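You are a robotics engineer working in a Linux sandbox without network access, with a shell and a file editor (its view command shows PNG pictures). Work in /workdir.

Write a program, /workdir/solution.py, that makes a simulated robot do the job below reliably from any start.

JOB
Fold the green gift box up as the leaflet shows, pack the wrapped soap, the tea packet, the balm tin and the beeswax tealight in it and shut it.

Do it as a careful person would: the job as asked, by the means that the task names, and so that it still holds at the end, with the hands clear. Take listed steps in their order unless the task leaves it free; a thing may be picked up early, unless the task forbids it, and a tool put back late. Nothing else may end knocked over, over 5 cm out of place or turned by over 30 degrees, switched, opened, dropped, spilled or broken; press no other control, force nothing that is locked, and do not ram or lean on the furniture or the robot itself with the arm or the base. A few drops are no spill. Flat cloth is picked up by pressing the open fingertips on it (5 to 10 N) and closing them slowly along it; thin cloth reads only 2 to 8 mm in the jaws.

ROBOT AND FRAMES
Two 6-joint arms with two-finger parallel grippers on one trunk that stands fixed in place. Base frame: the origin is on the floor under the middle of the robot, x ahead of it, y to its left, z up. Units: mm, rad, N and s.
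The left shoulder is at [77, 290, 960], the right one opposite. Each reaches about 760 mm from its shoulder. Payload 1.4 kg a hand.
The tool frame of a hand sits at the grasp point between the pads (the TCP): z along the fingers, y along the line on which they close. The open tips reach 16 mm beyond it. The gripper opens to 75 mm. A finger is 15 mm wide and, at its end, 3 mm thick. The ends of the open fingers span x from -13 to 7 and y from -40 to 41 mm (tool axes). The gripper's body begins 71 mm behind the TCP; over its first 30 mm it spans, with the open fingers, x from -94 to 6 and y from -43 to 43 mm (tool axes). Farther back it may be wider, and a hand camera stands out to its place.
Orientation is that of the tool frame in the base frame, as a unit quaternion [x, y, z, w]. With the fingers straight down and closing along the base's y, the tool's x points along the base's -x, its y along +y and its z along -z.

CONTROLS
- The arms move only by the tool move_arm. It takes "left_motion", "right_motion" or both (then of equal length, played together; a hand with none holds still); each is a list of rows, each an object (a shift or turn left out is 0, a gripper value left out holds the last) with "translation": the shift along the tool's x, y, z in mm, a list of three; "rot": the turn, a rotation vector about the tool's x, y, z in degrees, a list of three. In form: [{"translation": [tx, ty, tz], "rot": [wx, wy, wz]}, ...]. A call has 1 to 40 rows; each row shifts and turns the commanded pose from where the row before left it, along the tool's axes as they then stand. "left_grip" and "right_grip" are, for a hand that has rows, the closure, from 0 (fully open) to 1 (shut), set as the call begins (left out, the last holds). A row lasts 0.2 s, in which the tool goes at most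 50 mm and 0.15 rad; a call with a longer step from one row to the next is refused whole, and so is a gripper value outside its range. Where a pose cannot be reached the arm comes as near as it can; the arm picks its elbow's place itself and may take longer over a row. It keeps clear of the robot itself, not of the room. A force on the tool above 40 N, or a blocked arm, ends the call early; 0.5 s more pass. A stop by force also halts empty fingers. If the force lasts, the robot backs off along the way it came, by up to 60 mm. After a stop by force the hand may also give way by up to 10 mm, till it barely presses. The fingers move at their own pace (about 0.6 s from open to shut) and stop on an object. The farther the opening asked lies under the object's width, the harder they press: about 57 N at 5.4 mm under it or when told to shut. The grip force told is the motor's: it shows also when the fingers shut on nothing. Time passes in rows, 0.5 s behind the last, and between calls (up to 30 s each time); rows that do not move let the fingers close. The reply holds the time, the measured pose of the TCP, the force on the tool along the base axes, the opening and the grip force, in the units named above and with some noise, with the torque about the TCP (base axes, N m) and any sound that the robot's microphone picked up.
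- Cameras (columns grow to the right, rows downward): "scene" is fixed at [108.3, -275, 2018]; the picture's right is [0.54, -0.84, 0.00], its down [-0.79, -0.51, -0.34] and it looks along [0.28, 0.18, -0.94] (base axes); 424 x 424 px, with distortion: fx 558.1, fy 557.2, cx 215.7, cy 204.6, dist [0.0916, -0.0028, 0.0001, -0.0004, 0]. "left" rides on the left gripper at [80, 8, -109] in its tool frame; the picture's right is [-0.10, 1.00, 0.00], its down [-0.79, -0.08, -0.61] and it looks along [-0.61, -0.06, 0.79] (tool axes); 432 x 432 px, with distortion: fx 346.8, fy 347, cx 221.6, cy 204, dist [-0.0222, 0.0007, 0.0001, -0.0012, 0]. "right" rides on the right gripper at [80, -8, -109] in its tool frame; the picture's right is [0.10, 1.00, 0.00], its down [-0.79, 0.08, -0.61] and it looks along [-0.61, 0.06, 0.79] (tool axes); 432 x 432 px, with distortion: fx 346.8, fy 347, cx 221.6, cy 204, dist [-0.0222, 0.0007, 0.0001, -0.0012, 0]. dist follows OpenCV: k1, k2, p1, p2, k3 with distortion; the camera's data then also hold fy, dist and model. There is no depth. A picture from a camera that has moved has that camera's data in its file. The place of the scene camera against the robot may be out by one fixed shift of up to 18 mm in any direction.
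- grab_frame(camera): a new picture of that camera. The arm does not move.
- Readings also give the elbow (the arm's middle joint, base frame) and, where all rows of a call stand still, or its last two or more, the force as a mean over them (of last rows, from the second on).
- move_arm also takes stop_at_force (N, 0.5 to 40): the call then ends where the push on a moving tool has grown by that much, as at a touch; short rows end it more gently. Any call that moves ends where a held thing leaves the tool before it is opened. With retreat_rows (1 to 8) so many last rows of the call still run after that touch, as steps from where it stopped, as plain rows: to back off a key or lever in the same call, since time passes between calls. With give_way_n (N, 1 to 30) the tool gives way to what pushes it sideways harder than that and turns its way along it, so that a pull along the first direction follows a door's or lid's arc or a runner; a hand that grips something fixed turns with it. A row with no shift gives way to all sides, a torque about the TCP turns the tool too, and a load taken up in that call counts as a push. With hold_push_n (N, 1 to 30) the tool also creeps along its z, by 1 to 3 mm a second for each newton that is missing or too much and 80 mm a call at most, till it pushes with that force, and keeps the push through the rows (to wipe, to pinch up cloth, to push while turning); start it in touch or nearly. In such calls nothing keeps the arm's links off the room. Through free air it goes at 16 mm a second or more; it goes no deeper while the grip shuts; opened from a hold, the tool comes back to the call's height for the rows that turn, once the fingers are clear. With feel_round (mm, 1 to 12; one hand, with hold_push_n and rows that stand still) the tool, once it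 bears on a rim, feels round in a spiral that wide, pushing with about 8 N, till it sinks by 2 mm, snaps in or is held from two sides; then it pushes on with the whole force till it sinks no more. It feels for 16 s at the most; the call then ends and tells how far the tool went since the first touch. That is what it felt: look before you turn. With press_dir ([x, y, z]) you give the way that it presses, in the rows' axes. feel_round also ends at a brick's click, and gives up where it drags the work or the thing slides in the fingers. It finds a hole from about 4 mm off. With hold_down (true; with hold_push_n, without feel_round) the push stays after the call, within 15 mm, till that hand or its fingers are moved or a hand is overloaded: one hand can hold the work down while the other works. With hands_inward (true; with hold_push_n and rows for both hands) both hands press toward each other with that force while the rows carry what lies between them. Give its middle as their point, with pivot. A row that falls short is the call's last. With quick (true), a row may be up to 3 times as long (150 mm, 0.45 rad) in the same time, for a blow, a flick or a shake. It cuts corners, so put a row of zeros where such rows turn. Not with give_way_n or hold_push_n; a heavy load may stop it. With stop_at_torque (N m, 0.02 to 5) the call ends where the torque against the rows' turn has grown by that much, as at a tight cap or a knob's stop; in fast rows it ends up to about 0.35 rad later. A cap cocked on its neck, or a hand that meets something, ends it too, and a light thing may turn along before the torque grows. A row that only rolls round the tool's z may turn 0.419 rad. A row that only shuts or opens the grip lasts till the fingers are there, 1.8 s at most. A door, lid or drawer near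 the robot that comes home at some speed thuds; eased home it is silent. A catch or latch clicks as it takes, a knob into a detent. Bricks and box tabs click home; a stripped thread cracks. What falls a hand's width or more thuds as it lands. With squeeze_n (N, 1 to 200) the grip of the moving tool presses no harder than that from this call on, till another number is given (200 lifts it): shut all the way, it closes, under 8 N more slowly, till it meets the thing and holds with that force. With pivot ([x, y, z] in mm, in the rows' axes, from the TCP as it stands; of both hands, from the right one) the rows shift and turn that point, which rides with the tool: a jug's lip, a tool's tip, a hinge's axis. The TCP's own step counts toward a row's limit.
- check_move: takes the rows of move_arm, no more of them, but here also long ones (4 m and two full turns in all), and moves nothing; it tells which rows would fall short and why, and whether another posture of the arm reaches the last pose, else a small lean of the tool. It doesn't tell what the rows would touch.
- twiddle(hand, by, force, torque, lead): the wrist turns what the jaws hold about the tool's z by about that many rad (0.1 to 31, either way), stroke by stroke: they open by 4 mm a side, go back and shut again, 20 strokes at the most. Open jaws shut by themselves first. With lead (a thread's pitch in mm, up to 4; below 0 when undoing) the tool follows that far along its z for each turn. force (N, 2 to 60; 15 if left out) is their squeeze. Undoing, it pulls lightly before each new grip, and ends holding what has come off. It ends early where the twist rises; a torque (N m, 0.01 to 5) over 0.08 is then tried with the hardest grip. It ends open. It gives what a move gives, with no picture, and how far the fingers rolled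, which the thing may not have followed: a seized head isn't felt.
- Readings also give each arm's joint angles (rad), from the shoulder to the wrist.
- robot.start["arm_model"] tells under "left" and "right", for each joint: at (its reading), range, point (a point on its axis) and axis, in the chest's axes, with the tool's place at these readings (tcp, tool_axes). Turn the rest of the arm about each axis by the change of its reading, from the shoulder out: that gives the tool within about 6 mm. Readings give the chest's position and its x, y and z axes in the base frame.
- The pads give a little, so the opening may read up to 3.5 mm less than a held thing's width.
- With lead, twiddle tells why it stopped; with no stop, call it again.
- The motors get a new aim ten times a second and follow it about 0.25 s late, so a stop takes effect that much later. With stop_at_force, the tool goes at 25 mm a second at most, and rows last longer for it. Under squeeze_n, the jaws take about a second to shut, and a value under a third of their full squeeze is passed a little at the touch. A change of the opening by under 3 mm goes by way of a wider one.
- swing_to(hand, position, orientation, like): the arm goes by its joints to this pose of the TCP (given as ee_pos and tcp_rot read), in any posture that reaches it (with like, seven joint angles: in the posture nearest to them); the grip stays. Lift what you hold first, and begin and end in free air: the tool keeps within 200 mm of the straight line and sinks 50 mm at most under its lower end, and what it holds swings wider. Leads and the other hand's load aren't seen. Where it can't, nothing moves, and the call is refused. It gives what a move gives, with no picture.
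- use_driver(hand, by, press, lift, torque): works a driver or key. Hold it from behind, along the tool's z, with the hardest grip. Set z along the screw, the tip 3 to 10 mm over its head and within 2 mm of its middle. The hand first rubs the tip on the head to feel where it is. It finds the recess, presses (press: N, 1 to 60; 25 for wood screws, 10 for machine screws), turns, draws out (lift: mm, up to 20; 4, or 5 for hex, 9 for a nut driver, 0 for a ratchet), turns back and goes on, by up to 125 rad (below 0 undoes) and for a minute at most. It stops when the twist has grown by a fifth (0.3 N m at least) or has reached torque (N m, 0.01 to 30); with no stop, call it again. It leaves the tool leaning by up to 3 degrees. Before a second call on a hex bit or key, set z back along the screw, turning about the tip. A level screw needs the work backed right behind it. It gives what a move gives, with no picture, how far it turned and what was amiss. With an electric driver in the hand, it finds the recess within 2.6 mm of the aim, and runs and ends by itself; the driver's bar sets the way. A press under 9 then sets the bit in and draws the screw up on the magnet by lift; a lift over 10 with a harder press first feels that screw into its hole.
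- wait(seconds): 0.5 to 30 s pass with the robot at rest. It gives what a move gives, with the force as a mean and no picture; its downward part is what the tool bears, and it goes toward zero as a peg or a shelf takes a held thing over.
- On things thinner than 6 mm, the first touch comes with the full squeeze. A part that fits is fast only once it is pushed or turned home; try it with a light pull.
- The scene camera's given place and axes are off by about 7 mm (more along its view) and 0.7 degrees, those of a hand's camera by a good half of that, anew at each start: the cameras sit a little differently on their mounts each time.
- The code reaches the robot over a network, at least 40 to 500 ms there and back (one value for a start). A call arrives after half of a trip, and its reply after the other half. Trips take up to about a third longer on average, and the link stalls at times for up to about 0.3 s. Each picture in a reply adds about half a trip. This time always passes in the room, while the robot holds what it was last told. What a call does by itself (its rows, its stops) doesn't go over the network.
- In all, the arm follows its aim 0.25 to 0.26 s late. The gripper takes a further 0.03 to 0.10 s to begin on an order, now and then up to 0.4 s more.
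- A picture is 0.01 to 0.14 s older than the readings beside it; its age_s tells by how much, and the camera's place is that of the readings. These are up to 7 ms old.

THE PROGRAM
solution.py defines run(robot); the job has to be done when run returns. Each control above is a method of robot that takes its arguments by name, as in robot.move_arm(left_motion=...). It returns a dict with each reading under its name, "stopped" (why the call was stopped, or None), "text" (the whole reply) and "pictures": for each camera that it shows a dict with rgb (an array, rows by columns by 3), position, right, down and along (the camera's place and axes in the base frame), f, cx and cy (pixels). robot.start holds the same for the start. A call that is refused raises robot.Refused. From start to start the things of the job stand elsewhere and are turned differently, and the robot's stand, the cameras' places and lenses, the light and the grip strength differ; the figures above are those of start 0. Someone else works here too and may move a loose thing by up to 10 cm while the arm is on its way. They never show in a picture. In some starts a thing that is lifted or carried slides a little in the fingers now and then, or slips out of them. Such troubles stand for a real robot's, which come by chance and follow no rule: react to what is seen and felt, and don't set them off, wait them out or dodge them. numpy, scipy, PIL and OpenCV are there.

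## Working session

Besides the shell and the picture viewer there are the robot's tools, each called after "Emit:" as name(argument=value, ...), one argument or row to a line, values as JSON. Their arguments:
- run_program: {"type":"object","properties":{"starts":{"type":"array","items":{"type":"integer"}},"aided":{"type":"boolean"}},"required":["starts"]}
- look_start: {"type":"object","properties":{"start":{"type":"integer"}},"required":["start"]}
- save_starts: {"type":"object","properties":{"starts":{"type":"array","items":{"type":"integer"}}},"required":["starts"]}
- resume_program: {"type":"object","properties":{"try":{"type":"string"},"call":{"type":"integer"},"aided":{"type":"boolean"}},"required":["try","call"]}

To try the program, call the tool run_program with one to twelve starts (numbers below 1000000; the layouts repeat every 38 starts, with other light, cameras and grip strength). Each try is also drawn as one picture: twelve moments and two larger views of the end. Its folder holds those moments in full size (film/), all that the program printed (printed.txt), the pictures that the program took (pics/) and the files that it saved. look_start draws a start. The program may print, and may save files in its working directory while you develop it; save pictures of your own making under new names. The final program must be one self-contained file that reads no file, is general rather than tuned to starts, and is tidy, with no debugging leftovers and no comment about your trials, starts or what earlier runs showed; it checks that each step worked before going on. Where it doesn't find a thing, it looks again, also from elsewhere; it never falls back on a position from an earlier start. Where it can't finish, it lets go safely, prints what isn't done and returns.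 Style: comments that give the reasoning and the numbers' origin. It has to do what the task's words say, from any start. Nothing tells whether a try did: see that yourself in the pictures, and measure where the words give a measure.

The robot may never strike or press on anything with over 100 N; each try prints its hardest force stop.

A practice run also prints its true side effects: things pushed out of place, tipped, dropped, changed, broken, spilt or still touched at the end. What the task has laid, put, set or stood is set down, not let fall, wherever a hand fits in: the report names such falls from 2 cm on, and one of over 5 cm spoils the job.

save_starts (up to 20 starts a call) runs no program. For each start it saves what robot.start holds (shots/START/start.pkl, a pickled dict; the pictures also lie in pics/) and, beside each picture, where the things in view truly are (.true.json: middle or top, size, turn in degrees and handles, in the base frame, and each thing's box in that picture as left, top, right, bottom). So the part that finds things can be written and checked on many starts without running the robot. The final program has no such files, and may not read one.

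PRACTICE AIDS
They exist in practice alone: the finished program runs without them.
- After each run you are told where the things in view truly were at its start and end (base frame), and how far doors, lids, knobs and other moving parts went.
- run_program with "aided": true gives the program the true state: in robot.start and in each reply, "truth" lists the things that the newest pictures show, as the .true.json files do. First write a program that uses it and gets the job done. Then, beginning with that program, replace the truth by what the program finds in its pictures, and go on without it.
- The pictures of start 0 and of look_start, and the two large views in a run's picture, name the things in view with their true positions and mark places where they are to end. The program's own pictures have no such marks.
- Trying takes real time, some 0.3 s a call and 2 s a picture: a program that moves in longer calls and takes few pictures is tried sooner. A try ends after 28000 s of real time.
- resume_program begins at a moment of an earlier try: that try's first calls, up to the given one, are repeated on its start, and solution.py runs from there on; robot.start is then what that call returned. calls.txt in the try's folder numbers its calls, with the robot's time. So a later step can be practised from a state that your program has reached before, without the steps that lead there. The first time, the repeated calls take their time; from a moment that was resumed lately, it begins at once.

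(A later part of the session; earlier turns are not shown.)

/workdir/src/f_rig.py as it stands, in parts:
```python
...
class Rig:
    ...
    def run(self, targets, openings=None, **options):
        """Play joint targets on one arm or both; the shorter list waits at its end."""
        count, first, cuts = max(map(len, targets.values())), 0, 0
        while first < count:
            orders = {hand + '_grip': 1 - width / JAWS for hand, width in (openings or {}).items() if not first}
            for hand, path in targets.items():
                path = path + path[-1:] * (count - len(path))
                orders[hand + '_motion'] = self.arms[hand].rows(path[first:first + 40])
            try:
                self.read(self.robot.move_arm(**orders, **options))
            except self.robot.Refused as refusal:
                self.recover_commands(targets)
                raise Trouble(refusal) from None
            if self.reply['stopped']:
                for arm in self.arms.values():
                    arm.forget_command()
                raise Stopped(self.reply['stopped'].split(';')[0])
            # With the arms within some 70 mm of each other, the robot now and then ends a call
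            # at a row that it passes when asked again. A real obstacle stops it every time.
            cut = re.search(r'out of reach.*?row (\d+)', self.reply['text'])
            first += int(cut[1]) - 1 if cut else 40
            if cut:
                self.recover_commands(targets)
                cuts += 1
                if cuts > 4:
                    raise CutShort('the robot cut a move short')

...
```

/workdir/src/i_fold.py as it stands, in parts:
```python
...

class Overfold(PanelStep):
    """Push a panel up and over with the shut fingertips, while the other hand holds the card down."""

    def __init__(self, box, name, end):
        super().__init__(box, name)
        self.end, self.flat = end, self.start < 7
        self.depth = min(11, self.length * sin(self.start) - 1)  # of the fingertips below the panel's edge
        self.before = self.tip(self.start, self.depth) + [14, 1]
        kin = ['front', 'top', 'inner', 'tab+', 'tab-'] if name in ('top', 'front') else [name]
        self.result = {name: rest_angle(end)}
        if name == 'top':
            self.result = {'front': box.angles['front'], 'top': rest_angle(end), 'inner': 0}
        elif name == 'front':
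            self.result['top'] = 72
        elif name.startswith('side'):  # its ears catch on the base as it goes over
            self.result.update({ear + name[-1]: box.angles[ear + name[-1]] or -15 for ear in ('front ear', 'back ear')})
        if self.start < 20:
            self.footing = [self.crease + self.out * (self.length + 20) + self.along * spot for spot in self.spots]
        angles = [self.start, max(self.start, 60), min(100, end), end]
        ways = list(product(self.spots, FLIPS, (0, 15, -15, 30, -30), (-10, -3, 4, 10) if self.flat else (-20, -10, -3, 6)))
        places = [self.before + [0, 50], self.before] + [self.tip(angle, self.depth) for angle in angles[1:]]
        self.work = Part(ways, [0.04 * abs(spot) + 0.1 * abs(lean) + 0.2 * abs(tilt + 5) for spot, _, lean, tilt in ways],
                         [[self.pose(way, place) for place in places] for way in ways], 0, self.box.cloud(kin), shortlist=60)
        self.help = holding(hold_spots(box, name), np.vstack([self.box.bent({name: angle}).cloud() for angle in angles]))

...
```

```bash
cd /workdir; for s in 0 1 2 3 4 5 7 11 16 30; do echo "$s $(stat -c %y runs/059_start$s/lines.txt | cut -c12-19) $(ls -tr runs/059_start$s/pics | head -1 | xargs -I{} stat -c %y runs/059_start$s/pics/{} | cut -c12-19)"; done; cat > /tmp/steps.py <<'E'
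# compact story of a run: usage steps.py RUN START [from [to]]
import sys,re,glob
d=glob.glob(f'/workdir/runs/{sys.argv[1]}_start{sys.argv[2]}')[0]
T={int(l.split()[0]):float(l.split()[1]) for l in open(d+'/calls.txt') if l[0].isdigit()}
a,b=(int(x) for x in (sys.argv[3:]+['0','9999'][len(sys.argv)-3:]))
out=[]
for l in open(d+'/lines.txt'):
    n,_,r=l.rstrip().partition(' ');n=int(n)
    if not a<=n<=b: continue
    if r.startswith('plan'): w=r.split("(")[0][5:].replace('Overfold','Ov').replace('FoldEar ','').replace('Lever','Lv').strip();out.append(f'\n{n}/{T.get(n,0):.0f}s {w}'+('L' if "('left" in r else 'R'))
    elif r.startswith('shift'): out.append('shift')
    elif r.startswith('best'): out.append('->'+re.sub(r'[\[\]. ]+',' ',r[10:].split('value')[0]).strip()[:22])
    elif r.startswith('carry'): out.append('carry '+r.split()[1])
    elif r.startswith('pack'): out.append(f'\n{n} '+r)
    elif r.startswith('stopped'): out.append('STOP')
    elif 'out of reach' in r: out.append('cut')
    elif r.startswith('box'): m=re.match(r'box (\S+) \[(.*?)\] (\S+) (.*?)\|',r);out.append('['+m[1][1:]+' '+' '.join(x.rstrip('.') for x in m[2].split())+' '+m[3]+' '+m[4].replace('front ear','fe').replace('back ear','be').strip()+']')
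print(' '.join(out))
E
python3 /tmp/steps.py 059 16 | cut -c1-210
```

```text
0 08:30:28 00:00:00
1 08:49:05 00:00:00
2 08:53:25 00:00:00
3 08:39:50 00:00:00
4 08:36:24 00:00:00
5 08:39:08 00:00:00
7 08:49:35 00:00:00
11 08:44:02 00:00:00
16 08:44:56 00:00:00
30 08:43:42 00:00:00

38/84s Lv top 8R [.75 461 -337 -5 top 1] 
52/120s Lv top 4R [.68 463 -330 -5 top 11] 
70/156s Lv side+ -19R ->407 -150 -15 4 carry tealight cut cut cut cut cut STOP [.78 462 -329 -5 ] 
112/252s Lv side+ -18R ->407 -150 -15 4 carry balm shift [.86 400 -134 -16 ] 
146/345s Lv side+ 4R [.90 394 -128 -17 side+ 17] 
165/383s Ov side+ 5R cut STOP cut cut cut cut cut [.79 393 -128 -17 side+ 14 fe+ 2 be+ 2] 
189/422s Ov side+ 5R [.79 393 -128 -17 side+ 89 fe+ -36 be+ -34] 
210/467s Lv side- -18R ->467 -100 -15 3 carry soap shift [.80 476 -96 -15 ] 
235/539s Lv side- 3R [.74 477 -97 -15 side- 21] 
255/576s Ov side- 7L [.85 477 -97 -15 side- 88 fe- -34 be- -33] 
277/615s front ear+ 3R [.87 478 -97 -15 side+ 87 fe+ 77] 
297/657s front ear- 3R [.81 476 -97 -15 side- 88 fe- 83 be- -30] 
317/701s back ear+ -40R ->347 -200 0 -1 shift [.83 332 -206 1 ] 
328/753s back ear+ -1R [.80 331 -206 1 side+ 89 be+ 93] 
349/806s back ear- -13R ->407 -150 15 6 shift [.91 413 -143 14 ] 
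359/857s back ear- 6R [.87 411 -143 13 side- 88 be- 89] 
380/900s Ov top 9R [.87 411 -143 13 front 1 top 87 inner 3] [.88 411 -143 13 front 1 top 90 inner 0] [.87 411 -142 13 front 0 top 87 inner 4] 
410/961s Ov front 5R [.73 411 -141 13 front 51 top 77 fe+ 81] 
434/1008s RollIn front 9R [.66 411 -139 14 front 88 top 90 inner 98 side+ 89 side- 89 fe+ 90 fe- 90] [.66 411 -139 14 front 88 top 24 inner 97 side+ 89 side- 89 fe+ 87 fe- 85] [.56 411 -139 14 front 87 top 65 i
465/1074s RollIn front 3R [.63 411 -138 14 front 88 top 88 inner 99 side+ 89 side- 89 fe+ 90 fe- 90] [.60 411 -138 14 front 88 top 32 inner 66 side+ 89 side- 89 fe+ 87 fe- 87] [.57 411 -138 14 front 89 top 48 i
493/1130s RollIn front 3R [.65 411 -137 14 front 88 top 91 inner 98 side+ 89 side- 89 fe+ 90 fe- 90] [.56 411 -137 14 front 85 top 60 inner 34 side+ 89 side- 89 fe+ 87 fe- 86] [.58 411 -137 14 front 89 top 47 i
523/1190s RollIn front -2R [.64 412 -137 14 front 89 top 88 inner 99 side+ 89 side- 89 fe+ 90 fe- 90] [.56 411 -136 14 front 85 top 60 inner 34 side+ 89 side- 89 fe+ 87 fe- 86] [.59 411 -136 14 front 89 top 48 
551/1251s RollIn front -2R [.66 411 -136 15 front 87 top 38 inner 91 side+ 89 side- 89 fe+ 90 fe- 89] [.73 412 -136 15 front 88 top 19 inner 101 side+ 89 side- 89 fe+ 90 fe- 84] [.59 411 -136 15 front 85 top 72
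580/1318s Lv wing+ 2L [.56 409 -142 16 top 67 wing+ 27] 
601/1359s Ov wing+ 9L cut cut [.67 407 -142 16 top 61 wing+ 95] 
629/1415s Lv wing- -40R ->407 -150 -15 6 shift [.58 405 -147 -15 top 57] 
644/1467s Lv wing- 6R [.74 403 -147 -15 wing- 26] 
663/1503s Ov wing- 4L [.69 403 -147 -15 top 53 wing- 91] 
684/1542s Lv flap 4L [.57 406 -140 -14 flap 54] 
715/1596s StandBack back -6L [.77 404 -139 -14 front 89 back 40 lid 9] 
735 pack tea packet 11 carry tea 
740 pack tea packet 11 carry tea 
745 pack tea packet 11 carry tea 
750 pack tea packet 11 carry tea 
755 pack tea packet 11 carry tea 
760 pack tea packet 11 carry tea 
765 pack tea packet 11
```

```bash
cd /workdir; grep -h -E "out of reach|stopped" runs/059_start*/lines.txt | sed -E 's/^[0-9]+ +//; s/out of reach, approached as far as the arm can//; s/row [0-9]+//g; s/short by.*//; s/\(the readings.*//' | cut -c1-110 | sort | uniq -c | sort -rn | head; sed -n '/^70 plan/,/^112 plan/p;/^165 plan/,/^189 plan/p' runs/059_start16/lines.txt | sed -E 's/out of reach, approached as far as the arm can//' | cut -c1-170
```

```text
     81 left hand :  (: the arm would meet the other arm; 
     56 right hand :  (: the arm would meet the other arm; 
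     23 left hand :  (: the arm would meet the robot's body; 
      7 stopped stopped in  (left hand): the arm was blocked (arm near the other arm); the commanded pose is now the m
      5 stopped stopped in  (right hand): the held thing left the tool; the commanded pose is now the measured one
      4 stopped stopped in  (right hand): the force on the tool passed its limit at 40 N 
      4 right hand :  (: the arm would meet the robot's body; 
      3 stopped stopped in  (left hand): the force on the tool passed its limit at 40 N 
      2 stopped stopped in  (left hand): the held thing left the tool; the commanded pose is now the measured one
      1 stopped stopped in  (right hand): the force on the tool passed its limit at 44 N 
70 plan Lever side+ -19 ('right', (35, 1, 15), None)
70 best place [ 407. -150.] -15 4 value 10 of 157 133
70 carry tealight 15 left 0 [356.   1.] -> [557. 286.] 0
72 gift tealight ['0.55+0.62'] [356.   -4.5 730. ] 0
76   tealight gripped 37.7 [356.2  -4.6 741.1] | ([353.0, 0.0, 738.0], -128.0, 0)
85   tealight down 37.6 [557.2 287.6 730.6] | ([552.0, 290.0, 738.0], 12.0, 0)
88 gift tealight ['0.26+0.13'] None None
90   right hand : row 7 (row 7: the arm would meet the other arm; short by 20.0 mm and 0.052 rad)
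92   right hand : row 2 (row 2: the arm would meet the other arm; short by 18.0 mm and 0.052 rad)
94   right hand : row 1 (row 1: the arm would meet the other arm; short by 18.0 mm and 0.07 rad)
96   left hand : row 1 (row 1: the arm would meet the other arm; short by 22.0 mm and 0.035 rad)
96   right hand : row 1 (row 1: the arm would meet the other arm; short by 10.0 mm and 0.035 rad)
96 stopped stopped in row 1 (left hand): the arm was blocked (arm near the other arm); the commanded pose is now the measured one
100 box 0.78 [ 462. -329.] -5  | off [-0.  0.] -0 inner=6
112 gift tealight ['0.55+0.40', '0.23+-0.01', '0.22+-0.01'] [551.  284.5 730. ] 0
112   state 110 cpu 39
112 plan Lever side+ -18 ('right', (35, 1, 15), None)
165 plan Overfold side+ 5 ('right', (35, -1, 0, -3), ((-45, -50, 3.0), 183))
167   left hand : row 10 (row 10: the arm would meet the other arm; short by 4.0 mm and 0.035 rad)
170 stopped stopped in row 2 (left hand): the arm was blocked (forearm on the other arm); the commanded pose is now the measured one
172   left hand : row 1 (row 1: the arm would meet the other arm; short by 13.0 mm and 0.017 rad)
175   left hand : row 1 (row 1: the arm would meet the other arm; short by 10.0 mm and 0.017 rad)
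178   left hand : row 1 (row 1: the arm would meet the other arm; short by 14.0 mm and 0.017 rad)
181   left hand : row 1 (row 1: the arm would meet the other arm; short by 14.0 mm and 0.017 rad)
184   left hand : row 2 (row 2: the arm would meet the other arm; short by 17.0 mm and 0.035 rad)
189 box 0.79 [ 393. -128.] -17 side+ 14 front ear+ 2 back ear+ 2 | off [-1. -1.] -1 side+=19 wing+=0
189   state 187 cpu 65
189 plan Overfold side+ 5 ('right', (0, -1, 30, -10), ((-45, 0, 3.0), 183))
```

```bash
cd /workdir; for s in 0 1 2 3 4 5 7 11 30; do echo; echo "== $s"; python3 /tmp/steps.py 059 $s | awk '/RollIn/{n++} n<1' | sed -E 's/\[\.[0-9]+ -?[0-9]+ -?[0-9]+ -?[0-9]+ +\]//g; s/\[\.[0-9]+ -?[0-9]+ -?[0-9]+ -?[0-9]+ /[/g; s/ (fe|be)[-+] -?[0-9]\b//g; s/ (fe|be)[-+] -[0-9]+//g; s/\/[0-9]+s//' | grep -v "Lv top" | cut -c1-130 | awk '{printf "%s| ", $0}' | cut -c1-1250; done
```

```text
== 0
| 86 Lv side+ -10R ->391 -250 -30 4 shift  shift cut cut cut  shift  | 126 Lv side+ 3R [side+ 15] | 145 Ov side+ -4R [side+ 80] | 166 Ov side+ -2R [side+ 86] | 189 Lv side- -40R ->511 -200 -15 -2 carry soap carry tealight shift  | 242 Lv side- -2R [side- 18] | 261 Ov side- -2L [side- 86] | 284 front ear+ 8R [side+ 86 fe+ 84] | 303 front ear- 6R [side- 86 fe- 85] | 324 back ear+ -40R ->391 0 0 4  | 329 back ear+ -40R ->391 0 0 4  | 332 back ear+ -40R ->391 0 0 4  | 335 back ear+ -40R ->391 0 0 4  | 338 back ear+ -40R ->391 0 0 4  | 341 back ear+ -40R ->391 0 0 4  | 344 back ear+ -40R ->391 0 0 4  | 347 back ear+ -40R ->391 0 0 4  | 350 back ear+ -40R ->391 0 0 4  | 353 back ear+ -40R ->391 0 0 4  | 356 back ear+ -40R ->391 0 0 4  | 359 back ear+ -40R ->391 0 0 4  | 362 back ear+ -40R ->391 0 0 4| 

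== 1
| 59 Lv side+ -40R ->403 -250 -30 4 shift  shift  | 82 Lv side+ 4R [side+ 19] | 102 Ov side+ -4R STOP [side+ 19] | 112 Ov side+ -6R [side+ 87] | 132 Lv side- -40R ->463 -250 -30 1 shift  | 141 Lv side- 4R [side- 23] | 161 Ov side- -7L [side- 87] | 185 front ear+ -1R [side+ 87 fe+ 76] | 203 front ear- -6R [side- 87 fe- 82] | 225 back ear+ -40R ->403 0 0 2 carry soap carry tealight carry balm carry balm carry balm shift  carry balm carry balm carry balm | 326 back ear+ 4L [side+ 83 be+ 88] | 350 back ear- -1L [side- 87 be- 92] | 375 Ov top 8R [front 1 top 93 inner -1] [front 0 top 90 inner 2] [front -0 top 89 inner 4] | 403 Ov front 6R STOP [front 11 top 90] | 417 Ov front 5R [front 50 top 79 fe+ 80] | 

== 2
| 59 Lv side+ -6R [side+ 54] | 82 Ov side+ 2R [side+ 54] | 89 Ov side+ -1R cut cut cut cut cut cut cut [side+ 53] | 110 Ov side+ -2R [side+ 20] | 134 Ov side+ -1R [side+ 81] | 155 Lv side- -17R ->463 -100 0 -3 carry tea carry tea carry tea carry balm STOP  | 186 Lv side- -17R ->463 -100 0 -3 carry balm STOP  | 201 Lv side- -17R ->463 -100 0 -3 carry balm carry tea carry tea carry tea shift  | 247 Lv side- -3R [side- 8] | 262 Lv side- -4R [side- 26] | 282 Ov side- -2L cut cut cut cut cut cut cut cut cut cut cut [side- 27] | 320 Ov side- -6L cut cut cut cut cut cut cut cut cut cut cut cut cut cut cut cut cut [side- 27] cut cut cut cut cut [side- 28] [si| 385 Ov side- -9L ->403 -150 15 -2 carry tea carry tea carry tea shift  | 410 Ov side- -2R [side- 88] | 430 front ear+ 11R [side+ 82 fe+ 83] | 451 front ear- 7R [side- 89 fe- 83] | 472 back ear+ 3R [side+ 82 be+ 92] | 493 back ear- 6R [side- 87 be- 93] | 514 Ov top 9R [front -6 top 78 inner 7] [front -5 top 63 inner 23] [front -5 top 54 inner 33] | 542 Ov front 5R [front 46 top 82 inner 5] | 

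== 3
| 87 Lv side+ -7R [side+ 19] | 108 Ov side+ -22R ->310 -250 -15 2 carry tealight shift cut cut cut cut cut  | 155 Ov side+ 0R cut cut cut [side+ 86] | 181 Lv side- -36R ->370 -200 30 -5 shift  shift  | 203 Lv side- -5L cut cut cut cut cut cut cut [side- 12] | 235 Ov side- -7R [side- 89] | 257 front ear+ -40R ->340 -50 0 10 carry soap carry balm carry tea carry tea carry tea carry tealight carry tealight carry tealigh| 346 front ear+ 10R [side+ 85 fe+ 83] | 367 front ear- -5R [side- 88 fe- 83] | 389 back ear+ 4L [side+ 84 be+ 93] | 409 back ear- -7L [side- 88 be- 95] | 433 Ov top 10R [front -6 top 83 inner 5] cut cut cut cut cut [front -6 top 81 inner 7] [front -5 top 79 inner 8] | 472 Ov front 7R [front 48 top 84 inner 0] | 

== 4
| 71 Lv side+ -6R [side+ 22] | 90 Ov side+ -39R ->370 -100 390 7 shift  | 104 Ov side+ 5R cut cut cut cut cut cut cut cut cut cut [side+ 22] | 124 Ov side+ 3L cut cut cut cut cut cut cut cut cut [side+ 90] | 163 Lv side- -3L [side- 21] | 183 Ov side- -9R ->400 -150 360 -0 shift  | 193 Ov side- -0L [side- 82] | 214 Ov side- 5L [side- 93] | 236 front ear+ 3R [side+ 88 fe+ 82] | 255 front ear- 2R STOP [side- 82] | 268 front ear- 3R cut cut cut cut cut cut STOP [side- 84 fe- 87] | 296 back ear+ -2R [side+ 89 be+ 93] | 320 back ear- 3R [side- 88 be- 91] | 343 Ov top 11R [front -5 top 74 inner 6] [front -4 top 53 inner 27] [front -4 top 52 inner 28] | 371 Ov front 6R STOP [front -5 top 83 inner 9] | 385 Ov front 1R [front 50 top 83 inner 1 side+ 85] | 

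== 5
| 52 Lv side+ -5R [side+ 11] | 68 Ov side+ -8L [side+ 81] | 92 Ov side+ 10R [side+ 82] | 114 Lv side- 4L STOP [side- 24] | 132 Ov side- -5R [side- 87] | 155 front ear+ 12R [side+ 82 fe+ 82] | 179 front ear- 7R [side- 87 fe- 78] | 197 back ear+ -5R cut cut cut STOP cut STOP [side+ 82] | 209 back ear+ -8R cut cut cut cut STOP [side+ 82] | 223 back ear+ -12R ->400 -150 15 4 shift  | 232 back ear+ 4R cut cut cut STOP cut cut STOP [side+ 82] | 241 back ear+ 1R [side+ 82 be+ 87] | 260 back ear- 6R [side- 88 be- 89] | 282 Ov top 9R [front -5 top 80 inner 7] [front -5 top 69 inner 19] [front -4 top 60 inner 27] | 310 Ov front 7R [front 45 top 82 inner 5 side- 80] | 

== 7
| 89 Lv side+ -40R ->403 -250 -30 4 shift  shift  | 109 Lv side+ 3R [side+ 21] | 128 Ov side+ -4R [side+ 80] | 151 Ov side+ -2R [side+ 88] | 173 Lv side- -40R ->463 -250 -30 1 carry tea carry tea carry tea shift  | 197 Lv side- 4R [side- 23] | 216 Ov side- -8L [side- 88] | 238 front ear+ 0R [side+ 88 fe+ 83] | 259 front ear- -4R [side- 87 fe- 83] | 280 back ear+ -40R ->403 0 0 4 carry tealight carry tealight carry balm carry tea carry tea carry tea shift  carry tea carry tea s| 398 back ear+ 4L [side+ 82 be+ 89] | 420 back ear- -1L [side- 87 be- 92] | 444 Ov top 9R [front 1 top 94 inner -2] [front 1 top 96 inner -4] [front 1 top 90 inner 1] | 472 Ov front 6R [front 39 top 84] | 

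== 11
| 75 Lv side+ -7R [side+ 20] | 95 Ov side+ -40R ->455 0 150 12 carry soap carry soap carry soap carry tea carry tealight carry balm shift  carry soap  | 211 Ov side+ 12L [side+ 84] | 233 Ov side+ 10L [side+ 88] | 252 Lv side- -7R [side- 16] | 272 Ov side- -13R ->365 -50 180 -0 shift cut cut cut cut cut cut cut  | 291 Ov side- -13R ->365 -50 180 -0 shift  | 301 Ov side- 1R [side- 82] | 323 Ov side- -7R [side- 87] | 345 front ear+ 1L cut cut cut cut cut cut cut cut cut cut cut cut cut [side+ 81 fe+ 82] | 387 front ear- 9L STOP [side- 70] | 403 Ov side- -3R [side- 89] | 423 front ear- -22R ->365 0 180 6 shift  | 433 front ear- 6L [side- 88 fe- 85] | 453 back ear+ 1R [side+ 87 be+ 91] | 477 back ear- 3R [side- 86 be- 90] | 497 Ov top -9L carry tea | 518 Ov top 9L [front 88 top 80 inner 93] [front 0 top 94 inner -5] [front -0 top 89 inner 2] | 547 Ov front 3L [front 49 top 83] | 

== 30
| 66 Lv side+ -14R ->403 -150 330 2 shift  | 78 Lv side+ 2R [side+ 18] | 97 Ov side+ 1R [side+ 85] | 117 Lv side- 5R [side- 10] | 136 Ov side- -40R ->463 -150 345 7 shift  | 148 Ov side- 5L [side- 89] | 169 Ov side+ -12R ->403 -150 390 2 carry balm shift  shift  | 215 Ov side+ -6R cut cut cut cut cut cut cut cut cut cut cut [side+ 86] | 265 front ear+ 7R [side+ 87 fe+ 83] | 287 front ear- 7R [side- 87 fe- 76] | 305 back ear+ 3R [side+ 87 be+ 91] | 328 back ear- 1R [side- 89 be- 92] | 351 Ov top 11R [front -4 top 71 inner 3] [front -3 top 72 inner 2] [front -3 top 60 inner 16] | 379 Ov front 6R [front -1 top 19 inner 5 side- 72] | 409 Ov top 10R [front -3 top 58 inner 5] [front -3 top 54 inner 10] [front -3 top 52 inner 12] | 437 Ov front -2R [front -1 top 20 inner 3] | 467 Ov top 7R [front -6 top 81 inner 8] [front -5 top 57 inner 34] [front -5 top 57 inner 33] | 494 Ov front -5R [front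 47 top 67 inner 19 side- 77] | 522 front ear- -23R | 522 front ear- -23R | 522 front ear- -23R [front 42 inner 26] | 
```

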